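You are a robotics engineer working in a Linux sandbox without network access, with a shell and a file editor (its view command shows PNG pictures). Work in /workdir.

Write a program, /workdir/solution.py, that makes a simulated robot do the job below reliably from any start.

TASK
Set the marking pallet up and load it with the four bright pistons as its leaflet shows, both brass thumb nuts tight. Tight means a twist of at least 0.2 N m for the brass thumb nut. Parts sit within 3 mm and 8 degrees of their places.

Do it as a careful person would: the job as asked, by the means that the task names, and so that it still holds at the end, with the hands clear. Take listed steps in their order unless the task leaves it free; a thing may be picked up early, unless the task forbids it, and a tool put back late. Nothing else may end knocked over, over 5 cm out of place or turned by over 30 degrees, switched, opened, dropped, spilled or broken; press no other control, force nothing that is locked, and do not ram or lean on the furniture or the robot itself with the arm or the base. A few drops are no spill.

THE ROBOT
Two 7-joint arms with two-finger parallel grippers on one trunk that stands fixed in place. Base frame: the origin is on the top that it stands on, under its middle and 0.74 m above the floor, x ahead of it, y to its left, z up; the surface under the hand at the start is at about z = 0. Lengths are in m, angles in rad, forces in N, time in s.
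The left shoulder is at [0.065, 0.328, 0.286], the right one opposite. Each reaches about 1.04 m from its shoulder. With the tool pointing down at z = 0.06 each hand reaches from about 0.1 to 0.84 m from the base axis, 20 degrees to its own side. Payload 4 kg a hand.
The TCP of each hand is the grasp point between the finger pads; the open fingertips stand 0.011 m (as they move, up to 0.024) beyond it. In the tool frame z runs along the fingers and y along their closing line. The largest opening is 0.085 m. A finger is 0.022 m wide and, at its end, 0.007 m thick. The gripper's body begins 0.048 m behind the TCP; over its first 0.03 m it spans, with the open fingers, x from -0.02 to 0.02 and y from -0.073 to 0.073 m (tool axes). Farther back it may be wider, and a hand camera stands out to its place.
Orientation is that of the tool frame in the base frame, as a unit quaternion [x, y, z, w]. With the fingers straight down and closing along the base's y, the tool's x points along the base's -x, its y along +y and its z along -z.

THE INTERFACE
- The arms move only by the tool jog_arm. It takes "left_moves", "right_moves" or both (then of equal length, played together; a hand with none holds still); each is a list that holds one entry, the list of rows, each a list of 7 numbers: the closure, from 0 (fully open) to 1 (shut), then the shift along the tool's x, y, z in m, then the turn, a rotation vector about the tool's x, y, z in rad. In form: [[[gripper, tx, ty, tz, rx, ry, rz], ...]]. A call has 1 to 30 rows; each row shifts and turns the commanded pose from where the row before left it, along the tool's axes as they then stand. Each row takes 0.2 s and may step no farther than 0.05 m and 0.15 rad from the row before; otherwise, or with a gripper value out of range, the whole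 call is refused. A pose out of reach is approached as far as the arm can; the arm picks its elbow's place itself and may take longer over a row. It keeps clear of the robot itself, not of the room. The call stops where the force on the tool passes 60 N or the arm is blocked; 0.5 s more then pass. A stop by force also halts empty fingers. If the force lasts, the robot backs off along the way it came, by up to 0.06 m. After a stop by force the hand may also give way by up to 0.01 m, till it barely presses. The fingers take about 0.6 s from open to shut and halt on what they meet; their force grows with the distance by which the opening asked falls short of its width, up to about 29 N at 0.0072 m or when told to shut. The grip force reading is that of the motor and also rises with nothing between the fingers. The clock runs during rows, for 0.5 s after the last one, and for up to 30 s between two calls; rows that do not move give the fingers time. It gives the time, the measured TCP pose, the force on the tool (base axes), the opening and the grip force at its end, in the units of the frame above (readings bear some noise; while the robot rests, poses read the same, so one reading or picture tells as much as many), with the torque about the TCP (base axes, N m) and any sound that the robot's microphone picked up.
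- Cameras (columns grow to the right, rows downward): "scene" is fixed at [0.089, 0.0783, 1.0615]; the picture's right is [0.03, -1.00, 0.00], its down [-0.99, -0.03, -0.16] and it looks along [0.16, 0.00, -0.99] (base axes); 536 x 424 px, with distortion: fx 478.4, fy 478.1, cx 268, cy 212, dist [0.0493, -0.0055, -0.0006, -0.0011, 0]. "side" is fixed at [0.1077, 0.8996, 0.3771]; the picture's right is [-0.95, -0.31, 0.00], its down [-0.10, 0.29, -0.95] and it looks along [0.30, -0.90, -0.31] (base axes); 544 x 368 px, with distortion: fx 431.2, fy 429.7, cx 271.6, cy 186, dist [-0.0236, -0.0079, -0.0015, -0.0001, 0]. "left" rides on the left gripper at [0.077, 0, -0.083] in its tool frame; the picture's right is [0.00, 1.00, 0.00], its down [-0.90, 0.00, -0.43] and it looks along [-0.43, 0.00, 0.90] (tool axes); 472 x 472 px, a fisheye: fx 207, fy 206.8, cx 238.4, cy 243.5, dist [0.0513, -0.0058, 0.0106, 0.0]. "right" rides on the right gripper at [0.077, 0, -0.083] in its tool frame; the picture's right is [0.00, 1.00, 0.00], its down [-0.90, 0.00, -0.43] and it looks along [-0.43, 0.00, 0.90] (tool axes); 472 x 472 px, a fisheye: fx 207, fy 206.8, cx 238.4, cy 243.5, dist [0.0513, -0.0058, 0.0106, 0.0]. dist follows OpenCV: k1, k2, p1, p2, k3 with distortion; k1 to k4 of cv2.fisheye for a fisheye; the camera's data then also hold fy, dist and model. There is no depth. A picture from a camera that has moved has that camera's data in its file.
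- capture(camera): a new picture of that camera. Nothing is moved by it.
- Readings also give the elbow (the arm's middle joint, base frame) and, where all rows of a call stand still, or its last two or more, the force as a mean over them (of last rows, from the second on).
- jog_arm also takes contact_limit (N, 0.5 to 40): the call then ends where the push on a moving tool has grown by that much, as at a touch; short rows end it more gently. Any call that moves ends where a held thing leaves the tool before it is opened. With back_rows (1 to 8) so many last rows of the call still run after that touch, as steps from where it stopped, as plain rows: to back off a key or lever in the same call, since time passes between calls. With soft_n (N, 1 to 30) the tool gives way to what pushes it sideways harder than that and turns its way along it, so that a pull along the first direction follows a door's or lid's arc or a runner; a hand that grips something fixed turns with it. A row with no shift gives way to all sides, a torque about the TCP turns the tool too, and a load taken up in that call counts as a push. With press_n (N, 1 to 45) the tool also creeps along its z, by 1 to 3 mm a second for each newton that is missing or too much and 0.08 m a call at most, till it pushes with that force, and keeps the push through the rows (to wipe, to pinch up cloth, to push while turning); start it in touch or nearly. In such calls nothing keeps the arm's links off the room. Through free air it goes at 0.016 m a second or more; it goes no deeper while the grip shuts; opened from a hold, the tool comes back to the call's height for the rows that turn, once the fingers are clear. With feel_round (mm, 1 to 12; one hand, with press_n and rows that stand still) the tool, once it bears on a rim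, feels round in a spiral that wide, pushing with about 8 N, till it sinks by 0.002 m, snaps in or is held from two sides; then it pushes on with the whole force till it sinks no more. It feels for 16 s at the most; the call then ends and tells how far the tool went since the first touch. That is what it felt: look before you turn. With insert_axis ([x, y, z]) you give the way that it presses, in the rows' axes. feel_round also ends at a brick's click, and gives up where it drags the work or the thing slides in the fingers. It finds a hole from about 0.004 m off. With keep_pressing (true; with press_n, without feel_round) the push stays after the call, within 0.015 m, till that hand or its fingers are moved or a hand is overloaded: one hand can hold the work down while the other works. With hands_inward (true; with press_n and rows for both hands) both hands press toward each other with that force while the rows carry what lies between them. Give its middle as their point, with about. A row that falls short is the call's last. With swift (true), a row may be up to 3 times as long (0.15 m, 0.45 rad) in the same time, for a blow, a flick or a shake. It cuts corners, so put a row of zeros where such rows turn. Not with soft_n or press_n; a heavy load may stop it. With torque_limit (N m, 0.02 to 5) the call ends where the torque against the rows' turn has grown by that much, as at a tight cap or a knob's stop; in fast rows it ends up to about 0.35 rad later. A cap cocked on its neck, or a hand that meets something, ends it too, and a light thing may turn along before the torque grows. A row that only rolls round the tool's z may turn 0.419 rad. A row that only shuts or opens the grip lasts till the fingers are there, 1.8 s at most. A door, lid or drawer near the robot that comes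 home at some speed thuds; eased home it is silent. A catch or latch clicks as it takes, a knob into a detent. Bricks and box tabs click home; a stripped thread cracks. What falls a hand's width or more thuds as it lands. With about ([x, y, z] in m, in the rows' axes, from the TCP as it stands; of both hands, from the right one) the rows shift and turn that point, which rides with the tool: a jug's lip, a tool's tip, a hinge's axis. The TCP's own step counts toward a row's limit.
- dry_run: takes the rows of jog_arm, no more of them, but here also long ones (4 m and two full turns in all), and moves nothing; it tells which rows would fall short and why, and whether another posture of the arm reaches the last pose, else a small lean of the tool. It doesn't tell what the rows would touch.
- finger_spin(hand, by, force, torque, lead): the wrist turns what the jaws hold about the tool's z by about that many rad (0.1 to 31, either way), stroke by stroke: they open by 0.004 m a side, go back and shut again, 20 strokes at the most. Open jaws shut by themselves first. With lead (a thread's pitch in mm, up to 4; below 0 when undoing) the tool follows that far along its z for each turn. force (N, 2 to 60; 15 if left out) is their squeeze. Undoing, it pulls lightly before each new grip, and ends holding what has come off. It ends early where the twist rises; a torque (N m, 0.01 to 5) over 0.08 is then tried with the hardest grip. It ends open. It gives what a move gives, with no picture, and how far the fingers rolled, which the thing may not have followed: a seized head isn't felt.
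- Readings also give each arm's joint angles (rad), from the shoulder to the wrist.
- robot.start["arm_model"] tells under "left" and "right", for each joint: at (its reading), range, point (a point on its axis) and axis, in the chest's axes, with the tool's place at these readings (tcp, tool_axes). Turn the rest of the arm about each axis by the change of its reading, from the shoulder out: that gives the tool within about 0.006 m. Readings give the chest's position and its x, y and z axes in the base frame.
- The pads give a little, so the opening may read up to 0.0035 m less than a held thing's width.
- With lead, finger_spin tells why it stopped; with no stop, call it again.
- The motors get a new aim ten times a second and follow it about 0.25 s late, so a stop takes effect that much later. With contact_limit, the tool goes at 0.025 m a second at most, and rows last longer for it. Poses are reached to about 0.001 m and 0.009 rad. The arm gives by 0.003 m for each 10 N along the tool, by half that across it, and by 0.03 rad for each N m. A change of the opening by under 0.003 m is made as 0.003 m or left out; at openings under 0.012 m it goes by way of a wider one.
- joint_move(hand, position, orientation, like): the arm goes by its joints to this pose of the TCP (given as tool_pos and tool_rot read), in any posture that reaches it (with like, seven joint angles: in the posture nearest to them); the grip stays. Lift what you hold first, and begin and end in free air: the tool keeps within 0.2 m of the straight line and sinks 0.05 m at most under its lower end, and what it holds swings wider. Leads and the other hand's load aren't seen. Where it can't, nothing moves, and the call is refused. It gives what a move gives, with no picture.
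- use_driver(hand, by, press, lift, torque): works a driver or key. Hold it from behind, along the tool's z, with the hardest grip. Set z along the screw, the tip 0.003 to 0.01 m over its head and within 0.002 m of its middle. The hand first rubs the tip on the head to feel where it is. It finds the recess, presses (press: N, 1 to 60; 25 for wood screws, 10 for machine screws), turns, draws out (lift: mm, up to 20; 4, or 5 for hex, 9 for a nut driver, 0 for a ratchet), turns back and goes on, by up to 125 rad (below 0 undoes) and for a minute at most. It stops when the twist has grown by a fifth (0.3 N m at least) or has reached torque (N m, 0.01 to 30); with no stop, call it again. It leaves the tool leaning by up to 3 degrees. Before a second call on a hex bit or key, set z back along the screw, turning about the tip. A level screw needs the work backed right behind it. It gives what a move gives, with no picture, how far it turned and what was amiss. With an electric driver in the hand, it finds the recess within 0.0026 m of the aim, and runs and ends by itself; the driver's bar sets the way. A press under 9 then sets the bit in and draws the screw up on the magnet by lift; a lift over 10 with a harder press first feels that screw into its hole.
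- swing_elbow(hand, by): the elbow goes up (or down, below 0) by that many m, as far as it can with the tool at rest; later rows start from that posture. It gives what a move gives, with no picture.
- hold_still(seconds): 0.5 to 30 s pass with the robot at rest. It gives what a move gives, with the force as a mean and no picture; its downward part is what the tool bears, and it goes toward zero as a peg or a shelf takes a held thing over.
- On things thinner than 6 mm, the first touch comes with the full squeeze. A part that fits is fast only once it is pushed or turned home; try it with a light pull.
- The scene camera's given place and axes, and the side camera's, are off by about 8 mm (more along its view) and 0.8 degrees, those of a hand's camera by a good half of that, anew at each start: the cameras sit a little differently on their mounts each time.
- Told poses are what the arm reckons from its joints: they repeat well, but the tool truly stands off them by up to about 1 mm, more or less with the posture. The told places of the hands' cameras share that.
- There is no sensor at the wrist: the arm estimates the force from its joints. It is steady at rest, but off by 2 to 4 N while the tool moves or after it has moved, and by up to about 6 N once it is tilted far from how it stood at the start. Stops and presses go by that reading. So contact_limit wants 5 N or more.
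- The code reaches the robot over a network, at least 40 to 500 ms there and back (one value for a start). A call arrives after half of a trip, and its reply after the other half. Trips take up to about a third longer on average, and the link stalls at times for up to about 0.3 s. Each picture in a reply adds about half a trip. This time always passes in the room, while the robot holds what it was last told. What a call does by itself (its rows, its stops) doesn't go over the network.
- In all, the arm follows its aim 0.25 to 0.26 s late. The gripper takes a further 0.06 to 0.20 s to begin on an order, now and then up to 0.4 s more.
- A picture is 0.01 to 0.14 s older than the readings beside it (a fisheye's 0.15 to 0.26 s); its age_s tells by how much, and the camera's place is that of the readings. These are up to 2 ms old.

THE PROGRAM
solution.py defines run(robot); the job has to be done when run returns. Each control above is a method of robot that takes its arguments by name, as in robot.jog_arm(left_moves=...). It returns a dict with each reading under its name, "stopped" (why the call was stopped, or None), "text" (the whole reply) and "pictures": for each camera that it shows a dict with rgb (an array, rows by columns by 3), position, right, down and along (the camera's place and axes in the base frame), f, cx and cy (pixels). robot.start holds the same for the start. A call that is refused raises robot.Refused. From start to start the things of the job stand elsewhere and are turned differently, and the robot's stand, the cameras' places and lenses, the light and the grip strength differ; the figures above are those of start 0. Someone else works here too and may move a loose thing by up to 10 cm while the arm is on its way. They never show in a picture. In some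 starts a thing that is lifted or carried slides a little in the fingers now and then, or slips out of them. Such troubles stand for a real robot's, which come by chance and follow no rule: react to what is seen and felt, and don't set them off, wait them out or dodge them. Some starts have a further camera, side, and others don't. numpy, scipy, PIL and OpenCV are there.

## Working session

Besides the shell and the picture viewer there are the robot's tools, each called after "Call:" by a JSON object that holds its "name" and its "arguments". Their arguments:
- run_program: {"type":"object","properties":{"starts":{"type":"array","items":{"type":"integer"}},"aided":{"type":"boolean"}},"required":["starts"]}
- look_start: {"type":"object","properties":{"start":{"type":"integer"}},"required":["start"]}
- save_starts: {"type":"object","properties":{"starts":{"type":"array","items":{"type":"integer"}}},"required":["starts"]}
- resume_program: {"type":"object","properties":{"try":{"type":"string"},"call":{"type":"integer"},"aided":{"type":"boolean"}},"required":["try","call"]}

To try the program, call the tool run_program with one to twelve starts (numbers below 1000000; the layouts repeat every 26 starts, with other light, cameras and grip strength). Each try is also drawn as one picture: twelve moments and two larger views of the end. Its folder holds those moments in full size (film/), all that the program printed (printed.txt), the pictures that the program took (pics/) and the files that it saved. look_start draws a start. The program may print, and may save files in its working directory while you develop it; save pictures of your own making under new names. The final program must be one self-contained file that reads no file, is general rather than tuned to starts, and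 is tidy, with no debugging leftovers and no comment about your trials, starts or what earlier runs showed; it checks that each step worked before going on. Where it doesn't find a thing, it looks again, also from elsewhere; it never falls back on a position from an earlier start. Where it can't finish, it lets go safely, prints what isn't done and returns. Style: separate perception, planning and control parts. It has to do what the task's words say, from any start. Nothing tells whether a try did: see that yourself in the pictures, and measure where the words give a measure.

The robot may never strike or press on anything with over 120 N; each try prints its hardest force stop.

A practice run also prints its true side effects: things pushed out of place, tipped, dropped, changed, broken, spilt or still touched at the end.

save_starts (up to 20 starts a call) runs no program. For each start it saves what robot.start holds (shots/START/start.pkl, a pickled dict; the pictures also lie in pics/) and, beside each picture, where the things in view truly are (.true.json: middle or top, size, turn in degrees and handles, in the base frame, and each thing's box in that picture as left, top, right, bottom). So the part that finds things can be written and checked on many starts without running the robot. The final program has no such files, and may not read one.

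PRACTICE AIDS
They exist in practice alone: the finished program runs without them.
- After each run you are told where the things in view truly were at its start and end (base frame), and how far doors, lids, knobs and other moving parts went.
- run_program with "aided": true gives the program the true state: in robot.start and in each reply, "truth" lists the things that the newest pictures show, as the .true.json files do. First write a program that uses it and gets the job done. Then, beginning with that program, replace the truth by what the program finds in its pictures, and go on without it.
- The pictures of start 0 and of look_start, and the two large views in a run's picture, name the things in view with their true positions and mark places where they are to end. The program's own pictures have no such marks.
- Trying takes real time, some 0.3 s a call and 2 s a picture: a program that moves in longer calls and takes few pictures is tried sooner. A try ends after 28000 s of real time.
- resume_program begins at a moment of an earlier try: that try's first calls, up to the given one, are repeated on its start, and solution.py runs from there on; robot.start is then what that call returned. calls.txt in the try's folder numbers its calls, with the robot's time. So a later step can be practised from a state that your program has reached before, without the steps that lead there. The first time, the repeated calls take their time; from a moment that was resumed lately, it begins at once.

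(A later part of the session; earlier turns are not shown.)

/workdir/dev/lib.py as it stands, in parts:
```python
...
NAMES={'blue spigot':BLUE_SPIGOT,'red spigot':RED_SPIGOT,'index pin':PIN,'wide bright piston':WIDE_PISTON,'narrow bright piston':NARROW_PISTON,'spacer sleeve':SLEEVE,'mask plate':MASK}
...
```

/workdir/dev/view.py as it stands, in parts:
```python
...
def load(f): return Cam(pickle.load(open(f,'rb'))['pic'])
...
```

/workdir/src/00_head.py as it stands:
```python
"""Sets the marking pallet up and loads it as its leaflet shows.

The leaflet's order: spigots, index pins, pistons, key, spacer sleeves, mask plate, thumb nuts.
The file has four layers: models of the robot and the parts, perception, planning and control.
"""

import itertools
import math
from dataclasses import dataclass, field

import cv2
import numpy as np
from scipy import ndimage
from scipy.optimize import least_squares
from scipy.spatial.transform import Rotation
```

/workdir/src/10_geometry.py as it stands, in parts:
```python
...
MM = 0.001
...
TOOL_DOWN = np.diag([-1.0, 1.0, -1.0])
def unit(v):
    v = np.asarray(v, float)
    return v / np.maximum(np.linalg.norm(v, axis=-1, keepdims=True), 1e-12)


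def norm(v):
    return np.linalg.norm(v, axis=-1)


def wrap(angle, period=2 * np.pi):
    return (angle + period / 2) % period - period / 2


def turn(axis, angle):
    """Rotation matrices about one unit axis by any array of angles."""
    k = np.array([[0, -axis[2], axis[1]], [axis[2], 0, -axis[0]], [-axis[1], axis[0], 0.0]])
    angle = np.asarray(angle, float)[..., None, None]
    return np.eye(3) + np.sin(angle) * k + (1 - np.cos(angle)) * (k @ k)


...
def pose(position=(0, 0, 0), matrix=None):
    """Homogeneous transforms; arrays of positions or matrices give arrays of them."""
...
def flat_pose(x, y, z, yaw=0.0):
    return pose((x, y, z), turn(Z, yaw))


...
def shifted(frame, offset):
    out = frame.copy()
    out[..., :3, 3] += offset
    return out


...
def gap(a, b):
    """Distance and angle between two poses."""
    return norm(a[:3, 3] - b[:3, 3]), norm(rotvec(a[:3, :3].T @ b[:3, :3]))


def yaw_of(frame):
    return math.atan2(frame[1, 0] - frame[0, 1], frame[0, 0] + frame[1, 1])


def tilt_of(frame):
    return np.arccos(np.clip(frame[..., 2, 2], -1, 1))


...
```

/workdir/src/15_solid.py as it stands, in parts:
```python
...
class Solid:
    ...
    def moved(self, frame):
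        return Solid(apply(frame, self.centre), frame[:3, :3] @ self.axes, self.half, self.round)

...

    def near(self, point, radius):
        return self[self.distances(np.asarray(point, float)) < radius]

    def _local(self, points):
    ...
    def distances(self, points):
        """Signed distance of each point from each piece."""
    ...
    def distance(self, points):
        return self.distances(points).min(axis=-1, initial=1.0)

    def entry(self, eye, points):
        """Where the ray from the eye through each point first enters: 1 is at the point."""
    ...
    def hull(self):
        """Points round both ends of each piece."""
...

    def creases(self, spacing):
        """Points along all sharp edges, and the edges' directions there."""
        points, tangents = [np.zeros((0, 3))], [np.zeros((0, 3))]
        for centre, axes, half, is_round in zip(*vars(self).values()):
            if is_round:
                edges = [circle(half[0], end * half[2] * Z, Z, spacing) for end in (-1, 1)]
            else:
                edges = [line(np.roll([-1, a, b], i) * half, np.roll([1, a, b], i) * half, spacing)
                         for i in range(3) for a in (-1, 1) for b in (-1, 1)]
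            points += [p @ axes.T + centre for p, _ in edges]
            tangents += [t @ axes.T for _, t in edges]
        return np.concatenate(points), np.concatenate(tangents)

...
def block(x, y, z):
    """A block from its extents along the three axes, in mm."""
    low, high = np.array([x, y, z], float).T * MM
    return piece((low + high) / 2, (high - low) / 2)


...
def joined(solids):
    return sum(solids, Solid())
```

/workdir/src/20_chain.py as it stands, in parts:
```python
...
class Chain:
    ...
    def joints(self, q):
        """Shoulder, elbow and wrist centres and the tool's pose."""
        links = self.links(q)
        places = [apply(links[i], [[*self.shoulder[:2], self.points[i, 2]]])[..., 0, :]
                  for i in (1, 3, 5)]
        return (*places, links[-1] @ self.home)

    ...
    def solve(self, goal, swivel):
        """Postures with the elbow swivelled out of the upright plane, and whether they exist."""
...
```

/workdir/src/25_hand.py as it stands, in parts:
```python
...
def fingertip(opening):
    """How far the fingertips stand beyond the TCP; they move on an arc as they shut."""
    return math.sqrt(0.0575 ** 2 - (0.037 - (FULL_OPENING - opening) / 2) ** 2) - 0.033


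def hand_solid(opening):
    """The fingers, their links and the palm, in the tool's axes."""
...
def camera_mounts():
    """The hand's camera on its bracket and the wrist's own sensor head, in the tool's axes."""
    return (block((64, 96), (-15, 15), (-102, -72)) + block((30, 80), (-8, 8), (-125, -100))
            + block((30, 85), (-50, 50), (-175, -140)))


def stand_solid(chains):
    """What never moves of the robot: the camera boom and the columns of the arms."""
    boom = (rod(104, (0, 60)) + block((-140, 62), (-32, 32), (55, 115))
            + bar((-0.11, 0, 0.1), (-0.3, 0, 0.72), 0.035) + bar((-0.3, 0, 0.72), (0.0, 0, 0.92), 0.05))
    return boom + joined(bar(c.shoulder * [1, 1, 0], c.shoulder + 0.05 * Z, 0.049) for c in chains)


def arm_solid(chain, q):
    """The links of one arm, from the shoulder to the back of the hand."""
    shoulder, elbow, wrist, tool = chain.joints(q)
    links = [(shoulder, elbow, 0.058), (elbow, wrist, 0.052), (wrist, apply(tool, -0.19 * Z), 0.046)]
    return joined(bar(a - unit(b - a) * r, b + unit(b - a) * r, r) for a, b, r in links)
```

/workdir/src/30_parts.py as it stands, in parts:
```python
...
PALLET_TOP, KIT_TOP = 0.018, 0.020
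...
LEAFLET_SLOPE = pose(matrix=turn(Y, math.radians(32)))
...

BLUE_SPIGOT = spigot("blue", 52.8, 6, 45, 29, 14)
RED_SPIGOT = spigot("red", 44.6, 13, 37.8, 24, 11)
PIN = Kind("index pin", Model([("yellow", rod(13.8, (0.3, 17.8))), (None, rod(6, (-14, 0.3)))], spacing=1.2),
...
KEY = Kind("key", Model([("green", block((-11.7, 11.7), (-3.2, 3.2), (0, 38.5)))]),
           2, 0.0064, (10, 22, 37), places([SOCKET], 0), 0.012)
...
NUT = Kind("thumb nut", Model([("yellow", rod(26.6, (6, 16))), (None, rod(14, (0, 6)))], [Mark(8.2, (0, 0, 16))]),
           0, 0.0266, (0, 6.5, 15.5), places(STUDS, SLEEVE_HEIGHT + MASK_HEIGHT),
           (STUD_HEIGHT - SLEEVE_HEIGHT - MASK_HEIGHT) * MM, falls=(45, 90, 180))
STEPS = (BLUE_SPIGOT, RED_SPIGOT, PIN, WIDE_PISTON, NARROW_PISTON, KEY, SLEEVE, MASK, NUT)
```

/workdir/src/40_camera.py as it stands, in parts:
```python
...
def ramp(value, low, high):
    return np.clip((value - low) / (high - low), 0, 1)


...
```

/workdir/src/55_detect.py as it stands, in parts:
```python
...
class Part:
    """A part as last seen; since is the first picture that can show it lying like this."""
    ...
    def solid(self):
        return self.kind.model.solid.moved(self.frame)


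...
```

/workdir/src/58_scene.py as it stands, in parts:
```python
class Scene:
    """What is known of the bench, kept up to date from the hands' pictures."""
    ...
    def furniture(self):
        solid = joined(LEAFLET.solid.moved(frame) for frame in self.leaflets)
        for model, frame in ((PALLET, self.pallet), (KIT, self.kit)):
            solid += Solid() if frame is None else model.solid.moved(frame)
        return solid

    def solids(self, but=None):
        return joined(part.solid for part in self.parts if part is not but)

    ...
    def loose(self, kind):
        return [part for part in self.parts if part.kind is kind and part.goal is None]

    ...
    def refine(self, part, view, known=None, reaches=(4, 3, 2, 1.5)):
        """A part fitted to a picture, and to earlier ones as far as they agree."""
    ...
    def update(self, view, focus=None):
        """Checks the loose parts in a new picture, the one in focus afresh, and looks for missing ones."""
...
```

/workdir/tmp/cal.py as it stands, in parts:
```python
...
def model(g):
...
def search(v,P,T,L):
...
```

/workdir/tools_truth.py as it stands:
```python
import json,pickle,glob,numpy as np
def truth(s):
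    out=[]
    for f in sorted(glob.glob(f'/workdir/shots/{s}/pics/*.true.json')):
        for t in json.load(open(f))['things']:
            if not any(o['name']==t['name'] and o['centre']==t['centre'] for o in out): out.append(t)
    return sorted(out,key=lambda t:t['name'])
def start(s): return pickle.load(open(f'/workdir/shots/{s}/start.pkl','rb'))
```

```bash
cd /workdir
python3 - <<'E'
import re
p='/workdir/src/15_solid.py'; s=open(p).read()
s=s.replace('''    def near(self, point, radius):
        return self[self.distances(np.asarray(point, float)) < radius]
''','''    def around(self, points, margin):
        """The pieces that may come within a margin of any of the points."""
        points = points.reshape(-1, 3)
        extent = np.einsum("nij,nj->ni", np.abs(self.axes), self.half) + margin
        return self[((self.centre + extent > points.min(axis=0))
                     & (self.centre - extent < points.max(axis=0))).all(axis=1)]
''')
s=s.replace('''    def creases(self, spacing):''','''    def balls(self, grain):
        """Balls (x, y, z, radius) that fill the pieces; none is smaller than the grain."""
        out = [np.zeros((0, 4))]
        for centre, axes, half, is_round in zip(*vars(self).values()):
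            radius = max(half.min(), grain)
            reach = np.maximum(half - np.minimum(radius, np.maximum(half.min(), 0.6 * grain)), 0)
            steps = [np.linspace(-r, r, 1 + math.ceil(1.4 * r / radius)) for r in reach]
            points = np.stack(np.meshgrid(*steps), axis=-1).reshape(-1, 3)
            if is_round:
                points[:, :2] *= np.minimum(1, reach[0] / (norm(points[:, :2]) + 1e-9))[:, None]
            out.append(np.column_stack([points @ axes.T + centre, np.full(len(points), radius)]))
        return np.concatenate(out)

    def creases(self, spacing):''')
open(p,'w').write(s)
p='/workdir/src/00_head.py'; s=open(p).read()
s=s.replace("import itertools\n","import functools\nimport itertools\n").replace("from scipy.optimize import least_squares\n","from scipy.sparse.csgraph import dijkstra\n")
open(p,'w').write(s)
E
cat > src/60_space.py <<'E'
# ======================================================================================
# Planning: free space, postures and routes
# ======================================================================================

SWIVELS = np.radians([0, -15, 15, -30, 30, -50, 50, -75, 75])
LEVERS = np.array([0.7, 0.7, 0.45, 0.55, 0.25, 0.33, 0.1])
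LINK_RADII = np.array([0.066] * 4 + [0.06] * 5 + [0.05] * 2)
ROUTE_MARGIN, SIGHT = 0.014, 0.03


@functools.lru_cache(maxsize=None)
def hand_balls(opening, grain):
    """The hand as balls, from the fingertips back; a fine grain also marks the tips' corners."""
    hand = hand_solid(opening)
    corners = [(x * PAD_WIDTH / 2, y * (opening / 2 + out), fingertip(opening), 0)
               for x in (-1, 1) for y in (-1, 1) for out in (0, 0.007)]
    body = np.vstack([hand.balls(grain), camera_mounts().balls(0.014), corners])
    return body[np.argsort(-body[:, 2])]


def travel(a, b):
    """About how far the arm's farthest points go between two postures."""
    return norm((a - b) * LEVERS)


class Space:
    """What one arm has to keep clear of, and the postures and routes that do."""

    def __init__(self, chain, solid):
        self.chain, self.solid = chain, solid

    def hand_room(self, tools, body):
        """The clearance of balls that ride on the tool, for each of its poses."""
        room = np.full(tools.shape[:-2], SIGHT)
        for chunk in np.array_split(body, -(-len(body) // 48)):
            points = apply(tools, chunk[:, :3])
            near = self.solid.around(points, chunk[:, 3].max() + SIGHT)
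            room = np.minimum(room, (near.distance(points) - chunk[:, 3]).min(axis=-1))
        return room

    def arm_room(self, q, body):
        """The clearance of the links from the room, and of the hand from the upper arm."""
        shoulder, elbow, wrist, tool = (v[..., None, :] if v.shape[-1] == 3 else v for v in self.chain.joints(q))
        back = apply(tool, [-0.17 * Z])
        points = np.concatenate([a + np.array(shares)[:, None] * (b - a) for a, b, shares in (
            (shoulder, elbow, (0.45, 0.63, 0.82, 1)), (elbow, wrist, (0.2, 0.4, 0.6, 0.8, 1)),
            (wrist, back, (0.5, 1)))], axis=-2)
        room = (self.solid.around(points, 0.1).distance(points) - LINK_RADII).min(axis=-1)
        hand, upper = apply(tool, body[:, :3]) - shoulder, elbow - shoulder
        share = np.clip(np.sum(hand * upper, axis=-1) / self.chain.upper ** 2, 0, 1)
        own = norm(hand - share[..., None] * upper) - body[:, 3] - LINK_RADII[0]
        return np.minimum(room, own.min(axis=-1))

    def room(self, q, body):
        return np.minimum(self.arm_room(q, body), self.hand_room(self.chain.tool(q), body))

    def postures(self, tools, *onward):
        """For each pose the easiest posture and its cost, and those at poses that follow from it."""
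        body = hand_balls(0.04, 0.02)
        found = np.zeros((1 + len(onward), len(tools), 7))
        costs = np.full(len(tools), np.inf)
        reach = norm(tools[:, :3, 3] - self.chain.hand * tools[:, :3, 2] - self.chain.shoulder)
        possible = (reach > 0.235) & (reach < self.chain.upper + self.chain.fore - 0.004)
        for swivel in SWIVELS:
            todo = np.nonzero(possible & (costs > swivel ** 2 + 0.25))[0]
            if not len(todo):
                break
            q, good = self.chain.solve(tools[todo], swivel)
            chain = [q]
            for goals in onward:
                there, miss = self.chain.refine(q, goals[todo], 4)
                good &= (miss < MM) & (np.abs(there - q).max(axis=-1) < 1.0)
                chain.append(there)
            chain = np.array(chain)
            slack = self.chain.slack(chain).min(axis=0)
            room = self.arm_room(chain, body).min(axis=0)
            cost = (swivel ** 2 + np.sum(ramp(slack, 0.25, 0.0) ** 2, axis=-1)
                    + ramp(chain[..., 3].min(axis=0), 0.6, 0.1) + ramp(room, SIGHT, 0.0))
            better = good & (slack.min(axis=-1) > 0.04) & (room > 0.004) & (cost < costs[todo])
            costs[todo[better]], found[:, todo[better]] = cost[better], chain[:, better]
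        return costs, *found

    def route(self, start, goal, body):
        """Postures between which straight moves of the joints are free, or None."""
        ends = np.array([start, goal])
        end_room = self.room(ends, body)

        def is_free(q):
            away = np.stack([travel(q, end) for end in ends], axis=-1)
            return self.room(q, body) > np.minimum(ROUTE_MARGIN, (end_room - 2 * MM + 0.05 * away).min(axis=-1))

        nodes, verdicts = ends, {}
        for vias in self.detours(ends):
            vias = vias[(self.chain.slack(vias).min(axis=-1) > 0.05) & is_free(vias)]
            nodes = np.vstack([nodes, vias[:40]])
            lengths = travel(nodes[:, None], nodes) + 0.05
            for edge, free in verdicts.items():
                lengths[edge] = lengths[edge[::-1]] = lengths[edge] if free else np.inf
            for _ in range(80):
                reached, previous = dijkstra(lengths, indices=1, return_predecessors=True)
                if np.isinf(reached[0]):
                    break
                path = [0]
                while path[-1] != 1:
                    path.append(int(previous[path[-1]]))
                for edge in zip(path, path[1:]):
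                    if edge not in verdicts:
                        a, b = nodes[list(edge)]
                        steps = np.linspace(a, b, 3 + int(np.abs(a - b) @ LEVERS / 0.025))
                        verdicts[edge] = verdicts[edge[::-1]] = is_free(steps).all()
                    if not verdicts[edge]:
                        lengths[edge] = lengths[edge[::-1]] = np.inf
                        break
                else:
                    return nodes[path[1:]]
        return None

    def detours(self, ends):
        """Ever wilder postures to pass through: first the straight way lifted, then any."""
        line = np.linspace(*ends, 5)
        tools = self.chain.tool(line)
        yield np.vstack([self.chain.refine(line, shifted(tools, lift * Z))[0] for lift in (0.03, 0.07, 0.13, 0.22)])
        chance = np.random.default_rng(0)
        for spread in (0.25, 0.5, 0.8, 1.1):
            yield ends[0] + chance.random((120, 1)) * (ends[1] - ends[0]) + chance.normal(0, spread, (120, 7))
E
cat > src/65_planner.py <<'E'
# ======================================================================================
# Planning: grasps and viewpoints
# ======================================================================================

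YAWS = np.radians(np.arange(0, 360, 15))
PITCHES = (0, 8, 15, 22, 30, 40, 50, 60)
CARRY_HEIGHT, HOVER = 0.12, 0.07
PLAY, LEAST_ROOM = 0.009, 0.0012


@functools.lru_cache(maxsize=None)
def grasps_of(kind):
    """Poses of the tool in a part's axes that close along its y, with their costs, the best first."""
    half, low, high = np.array(kind.face) * MM
    across = np.linspace(-half, half, 9)
    face, below = (np.stack(np.broadcast_arrays(across[:, None], 0, heights), axis=-1).reshape(-1, 3)
                   for heights in (np.linspace(low, high, 12), low - np.linspace(0.6, 8, 6) * MM))
    tip, found = fingertip(kind.width), []
    for pitch in sorted({sign * pitch for pitch in PITCHES for sign in (-1, 1)}):
        matrix = turn(Y, math.radians(pitch)) @ TOOL_DOWN
        options = []
        for aside, depth in itertools.product((0, -3.5, 3.5, -7, 7), np.arange(0, 14, 0.5)):
            grasp = pose((low + high) / 2 * Z - matrix @ [aside * MM, 0, tip - depth * MM], matrix)
            on_face, too_low = ((np.abs(p[:, 0]) < PAD_WIDTH / 2) & (p[:, 2] < tip)
                                for p in (apply(inverse(grasp), points) for points in (face, below)))
            if on_face.mean() > 0.42 and not too_low.any():
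                cost = (pitch / 25) ** 2 + 2.5 * (1 - on_face.mean()) + 0.012 * aside ** 2 - 0.002 * depth
                options.append((cost, aside, depth, grasp))
        chosen = []
        for option in sorted(options, key=lambda o: o[0]):
            if all(option[1] != other[1] or abs(option[2] - other[2]) > 1.9 for other in chosen):
                chosen.append(option)
        own = Space(None, kind.model.solid)
        found += [(cost, grasp) for cost, _, _, grasp in chosen
                  if own.hand_room(grasp, hand_balls(kind.width + PLAY, 0)) > LEAST_ROOM]
    return sorted(found, key=lambda option: option[0])


def carry_lift(kind, frame):
    """How far a part in this pose has to rise to be carried."""
    return max(CARRY_HEIGHT - apply(frame, kind.model.hull)[:, 2].min(), 0.04)


def twins_of(kind, frame, free=False):
    """The poses that count as this one; free allows any turn about the part's axis."""
    yaws = YAWS if free or not kind.symmetry else np.arange(kind.symmetry) * 2 * np.pi / kind.symmetry
    return frame @ pose(matrix=turn(Z, yaws))


@dataclass
class Target:
    """Where a part is to be put: one of its places on the pallet, or a spot to grip it anew."""

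    frame: np.ndarray
    goal: np.ndarray = None


@dataclass
class Station:
    """A pose of the tool at a part, and the posture in free air from which it gets there."""

    tool: np.ndarray
    entry: np.ndarray
    cost: float
    target: Target = None


class Planner:
    """Chooses how one arm takes, puts and views things."""

    def __init__(self, chain, solid, posture):
        self.space, self.posture = Space(chain, solid), posture

    def stations(self, kind, tools, entries, *onward):
        """Costs of working at these poses, and the postures at their entries."""
        costs, postures = np.full(len(tools), np.inf), np.zeros((len(tools), 7))
        body = hand_balls(kind.width + PLAY, 0)
        todo = np.nonzero(apply(tools, body[body[:, 3] > 0.01, :3])[..., 2].min(axis=-1) > 0.01)[0]
        room = self.space.hand_room(tools[todo], body) if len(todo) else np.zeros(0)
        todo, room = todo[room > LEAST_ROOM], room[room > LEAST_ROOM]
        if len(todo):
            cost, _, postures[todo], *_ = self.space.postures(*(poses[todo] for poses in (tools, entries, *onward)))
            free = np.min([self.space.hand_room(poses[todo], hand_balls(kind.width + PLAY, 0.012))
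                           for poses in (entries, *onward)], axis=0)
            costs[todo] = np.where(free > 0, cost + ramp(room, 0.008, 0) + ramp(free, SIGHT, 0), np.inf)
        return costs, postures

    def picks(self, part, tools):
        hovers = tools @ pose(-HOVER * Z)
        return self.stations(part.kind, tools, hovers, shifted(tools, carry_lift(part.kind, part.frame) * Z))

    def drops(self, kind, frame, tools):
        return self.stations(kind, tools, shifted(tools, carry_lift(kind, frame) * Z))

    def placing(self, kind, hold, targets):
        """The best way to put a part, held in this pose of the tool's axes, at one of some targets."""
        best = None
        for target in targets:
            tools = twins_of(kind, target.frame, target.goal is None) @ inverse(hold)
            costs, postures = self.drops(kind, target.frame, tools)
            costs += 0.5 * travel(postures, self.posture)
            i = np.argmin(costs)
            if costs[i] < (best.cost if best else np.inf):
                best = Station(tools[i], postures[i], costs[i], target)
        return best

    def picking(self, part, targets, shunned=(), limit=np.inf):
        """The best way to take a part so that it can then be put at one of some targets."""
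        kind, best = part.kind, None
        yaws = YAWS if kind.is_round else YAWS[::12]
        if kind.is_round and tilt_of(part.frame) > 0.2:
            yaws = yaws + math.atan2(part.frame[2, 1], part.frame[2, 0])
        elif not kind.symmetry:
            yaws = yaws - yaw_of(part.frame)
        spins = pose(matrix=turn(Z, yaws))
        unseen = 1.5 * np.abs(np.cos(yaws)) * (kind.is_round and kind.symmetry > 0)
        for grasp_cost, grasp in grasps_of(kind):
            if grasp_cost + 0.6 > limit:
                break
            tools = part.frame @ spins @ grasp
            costs, postures = self.picks(part, tools)
            costs += grasp_cost + unseen + 0.3 * travel(postures, self.posture) + 3 * tools[:, 2, 1] ** 2
            for tool in shunned:
                costs += [3.0 * (gap(tool, other)[0] < 0.02 and gap(tool, other)[1] < 0.4) for other in tools]
            usable = np.nonzero(costs < limit)[0]
            for target in targets if len(usable) else ():
                if kind.symmetry and target.goal is not None:
                    ends = twins_of(kind, target.frame) @ spins[usable, None] @ grasp
                else:
                    ends = (twins_of(kind, target.frame, True) @ grasp)[None]
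                end_costs, end_postures = self.drops(kind, target.frame, ends.reshape(-1, 4, 4))
                totals = (costs[usable, None] + end_costs.reshape(ends.shape[:2])
                          + 0.3 * travel(postures[usable, None], end_postures.reshape(*ends.shape[:2], 7)))
                i = usable[np.argmin(totals.min(axis=1))]
                if totals.min() < limit:
                    limit = totals.min()
                    best = Station(tools[i], postures[i], limit, target)
        return best

    def widest_opening(self, kind, tool):
        """How far the fingers can be opened round a part without meeting its neighbours."""
        for play in (0.026, 0.02, 0.014):
            if self.space.hand_room(tool, hand_balls(kind.width + play, 0)) > 0.004:
                return kind.width + play
        return kind.width + PLAY

    def vantage(self, point, distance, yaw=None, pitch=0.0, bearing=(0.0, 0.0)):
        """A posture that shows a point, near a wished yaw and pitch of the tool and at a bearing in its x and y."""
        yaws, pitches, scales = (v.ravel() for v in np.meshgrid(
            YAWS, np.radians([0, -15, 15, -30, 30, -45, 45]), [1, 1.3]))
        matrices = turn(Z, yaws) @ turn(Y, pitches) @ TOOL_DOWN
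        eyes = point - matrices @ unit([*np.tan(bearing), 1]) * (distance * scales)[:, None]
        tools = pose(eyes - matrices @ HAND_CAMERA, matrices)
        wishes = 6 * (pitches - pitch) ** 2 + 3 * (scales - 1) + (0 if yaw is None else 2 * wrap(yaws - yaw) ** 2)
        wishes[self.space.hand_room(tools, hand_balls(FULL_OPENING, 0.014)) < ROUTE_MARGIN] = np.inf
        order = [i for i in np.argsort(wishes) if np.isfinite(wishes[i])
                 and self.space.solid.entry(eyes[i], point) > 1 - 0.07 / distance]
        for chunk in np.array_split(order, len(order) // 48 + 1):
            if len(chunk):
                costs, postures = self.space.postures(tools[chunk])
                costs += wishes[chunk] + 0.8 * travel(postures, self.posture)
                if np.isfinite(costs.min()):
                    return postures[np.argmin(costs)]
        return None


def rest_posture(chain, solid):
    """A posture that holds an arm high and out to its own side."""
    bearings = math.copysign(1, chain.shoulder[1]) * np.radians([50, 35, 65, 20, 0])
    postures = np.array([(bearing, lean, 0, 1.15, 0, 1.75, 0) for lean in (0.1, 0.3) for bearing in bearings])
    postures *= chain.sense
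    room = Space(chain, solid).room(postures, hand_balls(FULL_OPENING, 0.014))
    return postures[np.argmax(np.minimum(room, 0.025))]
E
python3 - <<'E'
p='/workdir/src/58_scene.py'; s=open(p).read()
s=s.replace('''    def solids(self, but=None):''','''    def room(self):
        """The bench top, the wall behind the leaflets, and the space past the bench's end behind the arm."""
        wall = min([frame[0, 3] for frame in self.leaflets], default=0.55) / MM + 190
        return (block((-1500, 1500), (-2000, 2000), (-200, 0)) + block((wall, 1500), (-2000, 2000), (0, 2000))
                + block((-900, 50), (self.bench_end / MM, 2000), (0, 2000)) + self.stands())

    def stands(self):
        return joined(LEAFLET_STAND.moved(frame) for frame in self.leaflets)

    def obstacles(self, but=None):
        return self.room() + self.furniture() + self.clutter + self.solids(but)

    def solids(self, but=None):''')
open(p,'w').write(s)
p='/workdir/src/30_parts.py'; s=open(p).read()
s=s.replace('''
BLUE_SPIGOT =''','''LEAFLET_STAND = block((0, 160), (-213, 213), (0, 312)).moved(LEAFLET_SLOPE)

BLUE_SPIGOT =''')
open(p,'w').write(s)
E
cat > dev/kin.py <<'E'
exec(open('/workdir/dev/lib.py').read())
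LAY=pickle.load(open('/workdir/tmp/layouts.pkl','rb'))
def true_scene(s):
    sc=Scene(); vars(sc).update(LAY[s]); T=truth(s)
    P=[t for t in T if t['name']=='marking pallet'][0]; sc.pallet=flat_pose(*P['centre'][:2],PALLET_TOP,np.radians(P['yaw']))
    sl=sorted([t['centre'] for t in T if t['name']=='spacer sleeve'],key=lambda c:-c[1])[0]
    sc.kit=flat_pose(sl[0]-.076,sl[1]-.072,KIT_TOP,np.pi/2)
    dx=sl[0]+.11-sc.leaflets[0][0,3]
    for t in T:
        if t['name'] in NAMES:
            k=NAMES[t['name']]; R=turn(Z,np.radians(t['yaw']))@turn(X,np.radians(t['tilt'])); h=k.model.hull
            F=pose(np.array(t['centre'])-R@((h.min(0)+h.max(0))/2),R)
            if t['tilt']>5: F[2,3]-=min(0,apply(F,h)[:,2].min())
            sc.parts.append(Part(k,F,STEADY,1))
    for k,(x,y),yaw in ((NUT,(-73,127),0),(NUT,(-15,127),0),(KEY,(58,101),np.pi/2)):
        sc.parts.append(Part(k,flat_pose(sc.kit[0,3]+y*MM,sc.kit[1,3]-x*MM,KIT_TOP,yaw),STEADY,1))
    return sc
STAND=stand_solid(CH.values())
def body_of(side,q): return arm_solid(CH[side],q)+(hand_solid(FULL_OPENING)+camera_mounts()).moved(CH[side].tool(q))
if __name__=='__main__':
  for s in map(int,sys.argv[1:]):
    sc=true_scene(s); t0=time.time()
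    rest={a:rest_posture(CH[a],sc.obstacles()+STAND) for a in CH}
    other={'left':body_of('right',rest['right']),'right':body_of('left',rest['left'])}
    q={a:rest[a] for a in CH}; out=[]
    for kind in STEPS:
        for part in sc.loose(kind):
            targets=[Target(sc.pallet@g,g) for g in kind.goals if not any(p.goal is g for p in sc.parts)]
            t=time.time(); best=None
            for a in CH:
                pl=Planner(CH[a],sc.obstacles(part)+STAND+other[a],q[a])
                st=pl.picking(part,targets,limit=best[0].cost-2 if best else np.inf)
                if st: best=(st,a,pl)
            if not best:
                out.append('!!%s@%s'%(kind.name,(part.middle*1000).round())); g=targets[0]
            else:
                st,a,pl=best; hold=inverse(st.tool)@part.frame; dr=pl.placing(kind,hold,targets); g=dr.target
                r1=Space(CH[a],sc.obstacles()+STAND+other[a]).route(q[a],st.entry,hand_balls(kind.width+.02,.012))
                top,_=CH[a].refine(st.entry,shifted(st.tool,carry_lift(kind,part.frame)*Z),8)
                r2=pl.space.route(top,dr.entry,np.vstack([hand_balls(kind.width,.012),kind.model.solid.moved(hold).balls(.01)]))
                q[a]=dr.entry
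                out.append('%s:%s%.1f/p%d%s%s%s'%(kind.name[:3],a[0].upper(),st.cost,round(180-np.degrees(tilt_of(hold))),'' if r1 is not None and len(r1)==1 else '/r%s'%(None if r1 is None else len(r1)),'' if r2 is not None and len(r2)==1 else '/R%s'%(None if r2 is None else len(r2)),'(%.0fs)'%(time.time()-t) if time.time()-t>3 else ''))
            part.frame,part.goal=g.frame,g.goal
    print(s,' '.join(out),'%.0fs'%(time.time()-t0),flush=True)
E
python3 - <<'E'
exec(open('/workdir/dev/lib.py').read())
for k in STEPS:
    t=time.time(); g=grasps_of(k); print(k.name,len(g),[(round(c,2),round(180-np.degrees(tilt_of(G))),(G[:3,3]*1000).round(1).tolist()) for c,G in g[:3]],'%.1f'%(time.time()-t))
print([len(hand_balls(.02,g)) for g in (0,.012,.014,.02)], CH['left'].sense)
E
timeout 550 python3 dev/kin.py 0 10 6
```

```text
blue spigot 91 [(np.float64(-0.01), 0, [0.0, 0.0, 36.7]), (np.float64(0.41), 0, [0.0, 0.0, 38.7]), (np.float64(0.46), 8, [-2.9, 0.0, 38.0])] 0.1
red spigot 91 [(np.float64(-0.01), 0, [0.0, 0.0, 43.7]), (np.float64(0.41), 0, [0.0, 0.0, 45.7]), (np.float64(0.46), 8, [-2.9, 0.0, 45.0])] 0.1
index pin 264 [(np.float64(-0.01), 0, [0.0, 0.0, 30.2]), (np.float64(0.09), 8, [-2.6, 0.0, 30.1]), (np.float64(0.09), 8, [2.6, 0.0, 30.1])] 0.2
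wide piston 327 [(np.float64(-0.02), 0, [0.0, 0.0, 49.3]), (np.float64(0.09), 8, [-1.7, 0.0, 49.2]), (np.float64(0.09), 8, [1.7, 0.0, 49.2])] 0.2
narrow piston 327 [(np.float64(-0.02), 0, [0.0, 0.0, 43.6]), (np.float64(0.09), 8, [-1.9, 0.0, 43.5]), (np.float64(0.09), 8, [1.9, 0.0, 43.5])] 0.2
key 179 [(np.float64(-0.02), 0, [0.0, 0.0, 45.9]), (np.float64(0.32), 8, [-2.5, 0.0, 47.3]), (np.float64(0.32), 8, [2.5, 0.0, 47.3])] 0.2
spacer sleeve 378 [(np.float64(-0.02), 0, [0.0, 0.0, 56.9]), (np.float64(0.08), 8, [-2.0, 0.0, 56.8]), (np.float64(0.08), 8, [2.0, 0.0, 56.8])] 0.3
mask plate 98 [(np.float64(1.09), 0, [0.0, 0.0, 31.0]), (np.float64(1.21), 0, [0.0, 0.0, 33.0]), (np.float64(1.24), 0, [-3.5, 0.0, 31.0])] 0.1
thumb nut 205 [(np.float64(-0.01), 0, [0.0, 0.0, 30.0]), (np.float64(0.09), 8, [-2.6, 0.0, 29.8]), (np.float64(0.09), 8, [2.6, 0.0, 29.8])] 0.2
[363, 148, 134, 93] [-1.  1.  1.  1.  1.  1.  1.]
0 blu:R1.5/p8 blu:L1.4/p8 red:L0.3/p0 red:L0.9/p0 ind:L1.5/p22 ind:L1.0/p8 ind:L0.6/p0 ind:L0.4/p0 wid:L0.3/p0 wid:L0.3/p0 nar:L0.5/p8 nar:L0.2/p0 key:L0.3/p0 spa:L0.4/p0 spa:L0.3/p0 mas:L2.5/p15/R2 thu:L0.6/p0 thu:L0.6/p0 6s
10 blu:L3.1/p30 blu:L0.6/p0 red:L0.6/p0 red:L0.5/p0 ind:L0.7/p0/r2 ind:L0.7/p0/r2 ind:L0.8/p8 ind:L1.0/p8 wid:L1.4/p15 wid:L0.5/p0 nar:L0.5/p0 nar:L1.1/p22 key:L1.0/p0 spa:L0.3/p0 spa:L0.2/p0 mas:L1.6/p0 thu:L0.7/p0 thu:L0.6/p0 4s
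6 blu:L1.9/p15 !!blue spigot@[559. 780.  13.] red:L1.2/p0 !!red spigot@[  6. 763.  17.] ind:L0.6/p0 ind:L0.4/p0 ind:L1.6/p15 ind:L2.3/p22(3s) wid:L2.3/p30 wid:L1.2/p15 nar:L4.3/p30(6s) nar:L3.6/p30 key:L5.3/p40/r2/R2 spa:L0.4/p0 spa:L0.8/p15 mas:L2.1/p8 thu:L0.7/p0 thu:L1.5/p8 26s
```

```bash
cd /workdir && sed -i 's/    across = np.linspace(-half, half, 9)/    across = np.linspace(-1, 1, 9) * min(half, 0.45 * PAD_WIDTH)/' src/65_planner.py && export OMP_NUM_THREADS=1 OPENBLAS_NUM_THREADS=1 && (timeout 550 python3 dev/kin.py 1 2 3 4 5 7 8 9 11 12 13 14 > tmp/k1.txt & timeout 550 python3 dev/kin.py 15 16 17 18 19 20 21 22 23 24 25 > tmp/k2.txt; wait); cat tmp/k1.txt tmp/k2.txt | python3 -c "
import sys,re
for l in sys.stdin:
    w=re.findall(r'!![^\]]*\]|\S+',l)
    print(w[0],' '.join(x for x in w[1:-1] if x.startswith('!!') or 'None' in x or ':R' in x or (float(re.search(r'[LR](-?[\d.]+)',x).group(1))>2.5) or (x.startswith('thu') and '/p0' not in x)),w[-1])
"
```

```text
1 red:L6.9/p40/r3/R2(3s) ind:L2.9/p30 10s
2 wid:L3.6/p30(5s) nar:L3.1/p30(4s) thu:L1.1/p8 15s
3 ind:L3.1/p30 thu:L1.1/p8 10s
4 red:L7.0/p50 !!index pin@[518. 472.  11.] nar:L2.7/p22(3s) 7s
5 blu:L4.9/p30 !!blue spigot@[581. 479.  13.] ind:L4.1/p40(5s) 15s
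7 blu:R1.3/p8 5s
8 wid:L3.3/p30(4s) wid:L2.8/p30 13s
9 !!blue spigot@[601. 837.  13.] wid:L2.6/p22(4s) wid:L3.7/p30(5s) 19s
11  7s
12 blu:L3.7/p30 red:R1.6/p8 11s
13 nar:L3.6/p30 thu:L1.1/p8 10s
14 !!red spigot@[600. 848.  17.] nar:L3.2/p30 8s
15 blu:L4.3/p30 red:L4.8/p30(3s) 9s
16 blu:L3.6/p30 5s
17  2s
18 ind:L3.8/p40(3s) 5s
19 ind:L4.7/p22/R2 wid:L2.6/p30 11s
20  4s
21  13s
22 blu:R1.6/p8 4s
23 blu:L3.5/p30 red:L5.0/p30/r2/R2(3s) 9s
24 ind:L4.0/p30/r2/R2(4s) nar:L2.8/p30 thu:L1.1/p8 12s
25 ind:L8.8/p60/r2 thu:L1.4/p8 15s
```

```bash
cd /workdir && python3 - <<'E'
p='src/65_planner.py'; s=open(p).read()
old=s[s.index('    def picks(self, part, tools):'):s.index('    def drops(self')]
s=s.replace(old,'''    def picks(self, kind, tools):
        return self.stations(kind, tools, tools @ pose(-HOVER * Z), shifted(tools, least_lift(kind) * Z))

''')
old=s[s.index('    def picking(self'):s.index('            for tool in shunned:')]
s=s.replace(old,'''    def picking(self, part, targets, shunned=(), limit=np.inf):
        """The best way to take a part so that it can then be put at one of some targets."""
        kind, best = part.kind, None
        spins, skews, extra = approaches(part)
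        for grasp_cost, grasp in grasps_of(kind):
            if grasp_cost + 0.3 > limit:
                break
            tools = part.frame @ skews @ spins @ grasp
            costs, postures = self.picks(kind, tools)
            costs += grasp_cost + extra + 0.3 * travel(postures, self.posture) + 3 * tools[:, 2, 1] ** 2
''')
s=s.replace('''                    best = Station(tools[i], postures[i], limit, target)
''','''                    best = Station(tools[i], postures[i], limit, target, inverse(spins[i] @ grasp))
''')
s=s.replace('''    target: Target = None

''','''    target: Target
    hold: np.ndarray

''').replace("best = Station(tools[i], postures[i], costs[i], target)","best = Station(tools[i], postures[i], costs[i], target, hold)")
s=s.replace('''"""A pose of the tool at a part, and the posture in free air from which it gets there."""''','''"""A pose of the tool at a part, the posture from which it gets there, and the part in the tool's axes."""''')
s=s.replace('''def carry_lift(kind, frame):''','''def approaches(part):
    """Turns of a grasp about the part's axis, skews that the fingers take out as they shut, and costs."""
    kind, frame = part.kind, part.frame
    yaws, rolls = YAWS if kind.is_round else YAWS[::12], [0.0]
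    if kind.is_round and tilt_of(frame) > 0.2:
        yaws = yaws + math.atan2(frame[2, 1], frame[2, 0])
    elif not kind.symmetry:
        yaws = yaws - yaw_of(frame)
    elif kind.leans and kind.falls and apply(frame, kind.model.hull)[:, 2].min() < 5 * MM:
        rolls = np.radians([0, -7, 7, -14, 14])
    yaws, rolls = (v.ravel() for v in np.meshgrid(yaws, rolls))
    pivot = pose(np.mean(kind.face[1:]) * MM * Z)
    bore_hidden = np.abs(np.cos(yaws)) * (kind.is_round and kind.symmetry > 0)
    return (pose(matrix=turn(Z, yaws)), pivot @ pose(matrix=turn(X, rolls)) @ inverse(pivot),
            1.5 * bore_hidden + 50 * rolls ** 2)


def least_lift(kind):
    return max(kind.entry + 0.008, 0.03)


def carry_lift(kind, frame):''')
s+='''

def spare_spots(scene, part, chains):
    """Free places on the bench, within easy reach, where a part can be stood to be gripped anew."""
    cells = scene.bare_cells()
    things = scene.obstacles(part)[1:]
    room = np.minimum(things.distance(cells + 0.01 * Z), things.distance(cells + 0.1 * Z) - 0.03)
    reach = np.min([np.abs(norm((cells - chain.shoulder)[:, :2]) - 0.45) for chain in chains], axis=0)
    girth = norm(part.kind.model.hull[:, :2]).max()
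    costs = 40 * np.maximum(0, girth + 0.045 - room) + 30 * reach ** 2 + norm(cells - scene.pallet[:3, 3])
    costs[room < girth + 0.008] = np.inf
    spots = []
    while len(spots) < 5 and np.isfinite(costs.min(initial=np.inf)):
        cell = cells[np.argmin(costs)]
        spots.append(Target(pose(cell - part.kind.model.hull[:, 2].min() * Z)))
        costs[norm(cells - cell) < 0.1] = np.inf
    return spots
'''
open(p,'w').write(s)
p='dev/kin.py'; s=open(p).read()
s=s.replace('''            if not best:
                out.append''','''            if not best:
                sc.bare_cells=lambda: np.array([(x,y,0) for x in np.arange(0.03,.66,.02) for y in np.arange(sc.bench_end-.9,sc.bench_end-.04,.02)])
                spots=spare_spots(sc,part,[CH['left']])
                for a in CH:
                    pl=Planner(CH[a],sc.obstacles(part)+STAND+other[a],q[a]); st=pl.picking(part,spots)
                    if st:
                        out.append('!!staged:%s%.1f[%s]'%(a[0].upper(),st.cost,st.target.frame[:2,3])); old=part.frame; part.frame=pl.placing(kind,st.hold,spots).tool@st.hold
                        for a in CH:
                            pl=Planner(CH[a],sc.obstacles(part)+STAND+other[a],q[a])
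                            st=pl.picking(part,targets,limit=best[0].cost-2 if best else np.inf)
                            if st: best=(st,a,pl)
                        break
            if not best:
                out.append''').replace("hold=inverse(st.tool)@part.frame;","hold=st.hold;").replace("carry_lift(kind,part.frame)","least_lift(kind)")
open(p,'w').write(s)
E
export OMP_NUM_THREADS=1 OPENBLAS_NUM_THREADS=1; (timeout 550 python3 dev/kin.py 4 5 6 > tmp/k1.txt & timeout 550 python3 dev/kin.py 9 14 25 > tmp/k2.txt; wait); cat tmp/k1.txt tmp/k2.txt; python3 -c "
from tools_truth import *
for s,n in ((4,'index'),(5,'blue'),(6,'blue'),(6,'red'),(9,'blue'),(14,'red')):
    print(s,[(t['centre'],t['yaw'],t['tilt']) for t in truth(s) if t['name'].startswith(n)])"
```

```text
4 blu:L0.5/p0/R2 blu:L0.7/p0/R3 red:L7.0/p50 red:L2.2/p22/R2 !!index pin@[518. 472.  11.] ind:L0.6/p0/R2 ind:L1.2/p8/R2 ind:L1.0/p8/R2 wid:L0.3/p0/R2 wid:L0.6/p8 nar:L2.7/p22(4s) nar:L0.5/p0/R2 key:L0.7/p0/R2 spa:L0.4/p0 spa:L0.3/p0 mas:L0.5/p0/R2 thu:L0.6/p0 thu:L0.6/p0 17s
5 blu:L3.1/p22/R2 blu:L5.1/p8/r2/R3(4s) red:L2.1/p15/R2 red:L0.7/p0/R2 ind:L0.6/p0/R2 ind:L0.5/p0 ind:L1.5/p8/R2(5s) ind:L4.1/p40(5s) wid:L1.6/p15/R2 wid:L0.7/p15/R2 nar:L0.7/p8 nar:L0.5/p8 key:L0.7/p8/R2 spa:L0.5/p0 spa:L0.5/p8 mas:L0.6/p0/R2 thu:L0.8/p0 thu:L1.0/p8 23s
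6 blu:L1.9/p15 blu:L3.0/p8/r2 red:L1.2/p0/R2 !!staged:L1.3[[0.51 0.12]] red:L3.4/p22/r2/R2(8s) ind:L0.5/p0 ind:L0.4/p0 ind:L1.6/p15 ind:L2.3/p22(4s) wid:L2.3/p30/R2 wid:L1.2/p15/R2 nar:L4.3/p30(7s) nar:L3.6/p30(3s) key:L5.3/p40/r2/R2 spa:L0.4/p0 spa:L0.8/p15 mas:L1.2/p8/R2 thu:L0.7/p0 thu:L1.5/p8 39s
9 blu:L0.4/p0 blu:L2.4/p0 red:L0.5/p0 red:L0.5/p0 ind:L1.0/p8/R2 ind:L1.7/p22/R2 ind:L0.7/p8/R2 ind:L1.5/p15(4s) wid:L2.6/p22(5s) wid:L3.7/p30/R2(6s) nar:L0.2/p0 nar:L1.3/p15/R2 key:L0.4/p0 spa:L0.5/p8 spa:L0.5/p8 mas:L0.6/p0/R2 thu:L1.0/p0 thu:L1.0/p0 29s
14 blu:L0.4/p0 blu:L0.2/p0/R2 red:L3.2/p8/r2/R2 red:L2.5/p15 ind:L1.0/p8/R2 ind:L1.1/p0 ind:L0.6/p0 ind:L0.5/p0/R2 wid:L0.9/p15/R2 wid:L0.6/p8 nar:L1.2/p22 nar:L3.2/p30/R2(3s) key:L0.7/p8/R2 spa:L0.5/p8 spa:L0.4/p0 mas:L0.4/p0/R2 thu:L0.9/p0 thu:L0.7/p0 13s
25 blu:L1.3/p8 blu:L1.9/p0 red:L0.8/p0 red:L1.1/p8/r2/R2 ind:L0.7/p0/R2 ind:L0.8/p0/r2/R4 ind:L0.7/p8/R2 ind:L9.0/p60/r2/R2 wid:L2.5/p22(5s) wid:L0.9/p15 nar:L2.1/p30/R2 nar:L1.8/p15(4s) key:L1.0/p8 spa:L0.4/p0 spa:L0.8/p15 mas:L0.4/p0/R2 thu:L0.8/p0 thu:L1.4/p8 21s
4 [([0.524, 0.468, 0.008], -122.0, 70), ([0.349, 0.623, 0.016], -109.0, 0), ([0.177, 0.52, 0.016], -73.0, 0), ([0.29, 0.642, 0.016], -129.0, 0)]
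5 [([0.144, 0.495, 0.019], -113.0, 19), ([0.589, 0.469, 0.017], 40.0, 0)]
6 [([0.024, 0.533, 0.017], 35.0, 0), ([0.547, 0.778, 0.017], -80.0, 0)]
6 [([0.086, 0.641, 0.023], 117.0, 29), ([-0.009, 0.767, 0.018], -104.0, 12)]
9 [([0.165, 0.881, 0.017], 25.0, 0), ([0.612, 0.842, 0.017], 115.0, 0)]
14 [([0.614, 0.843, 0.018], 70.0, 12), ([0.111, 0.556, 0.018], 14.0, 12)]
```

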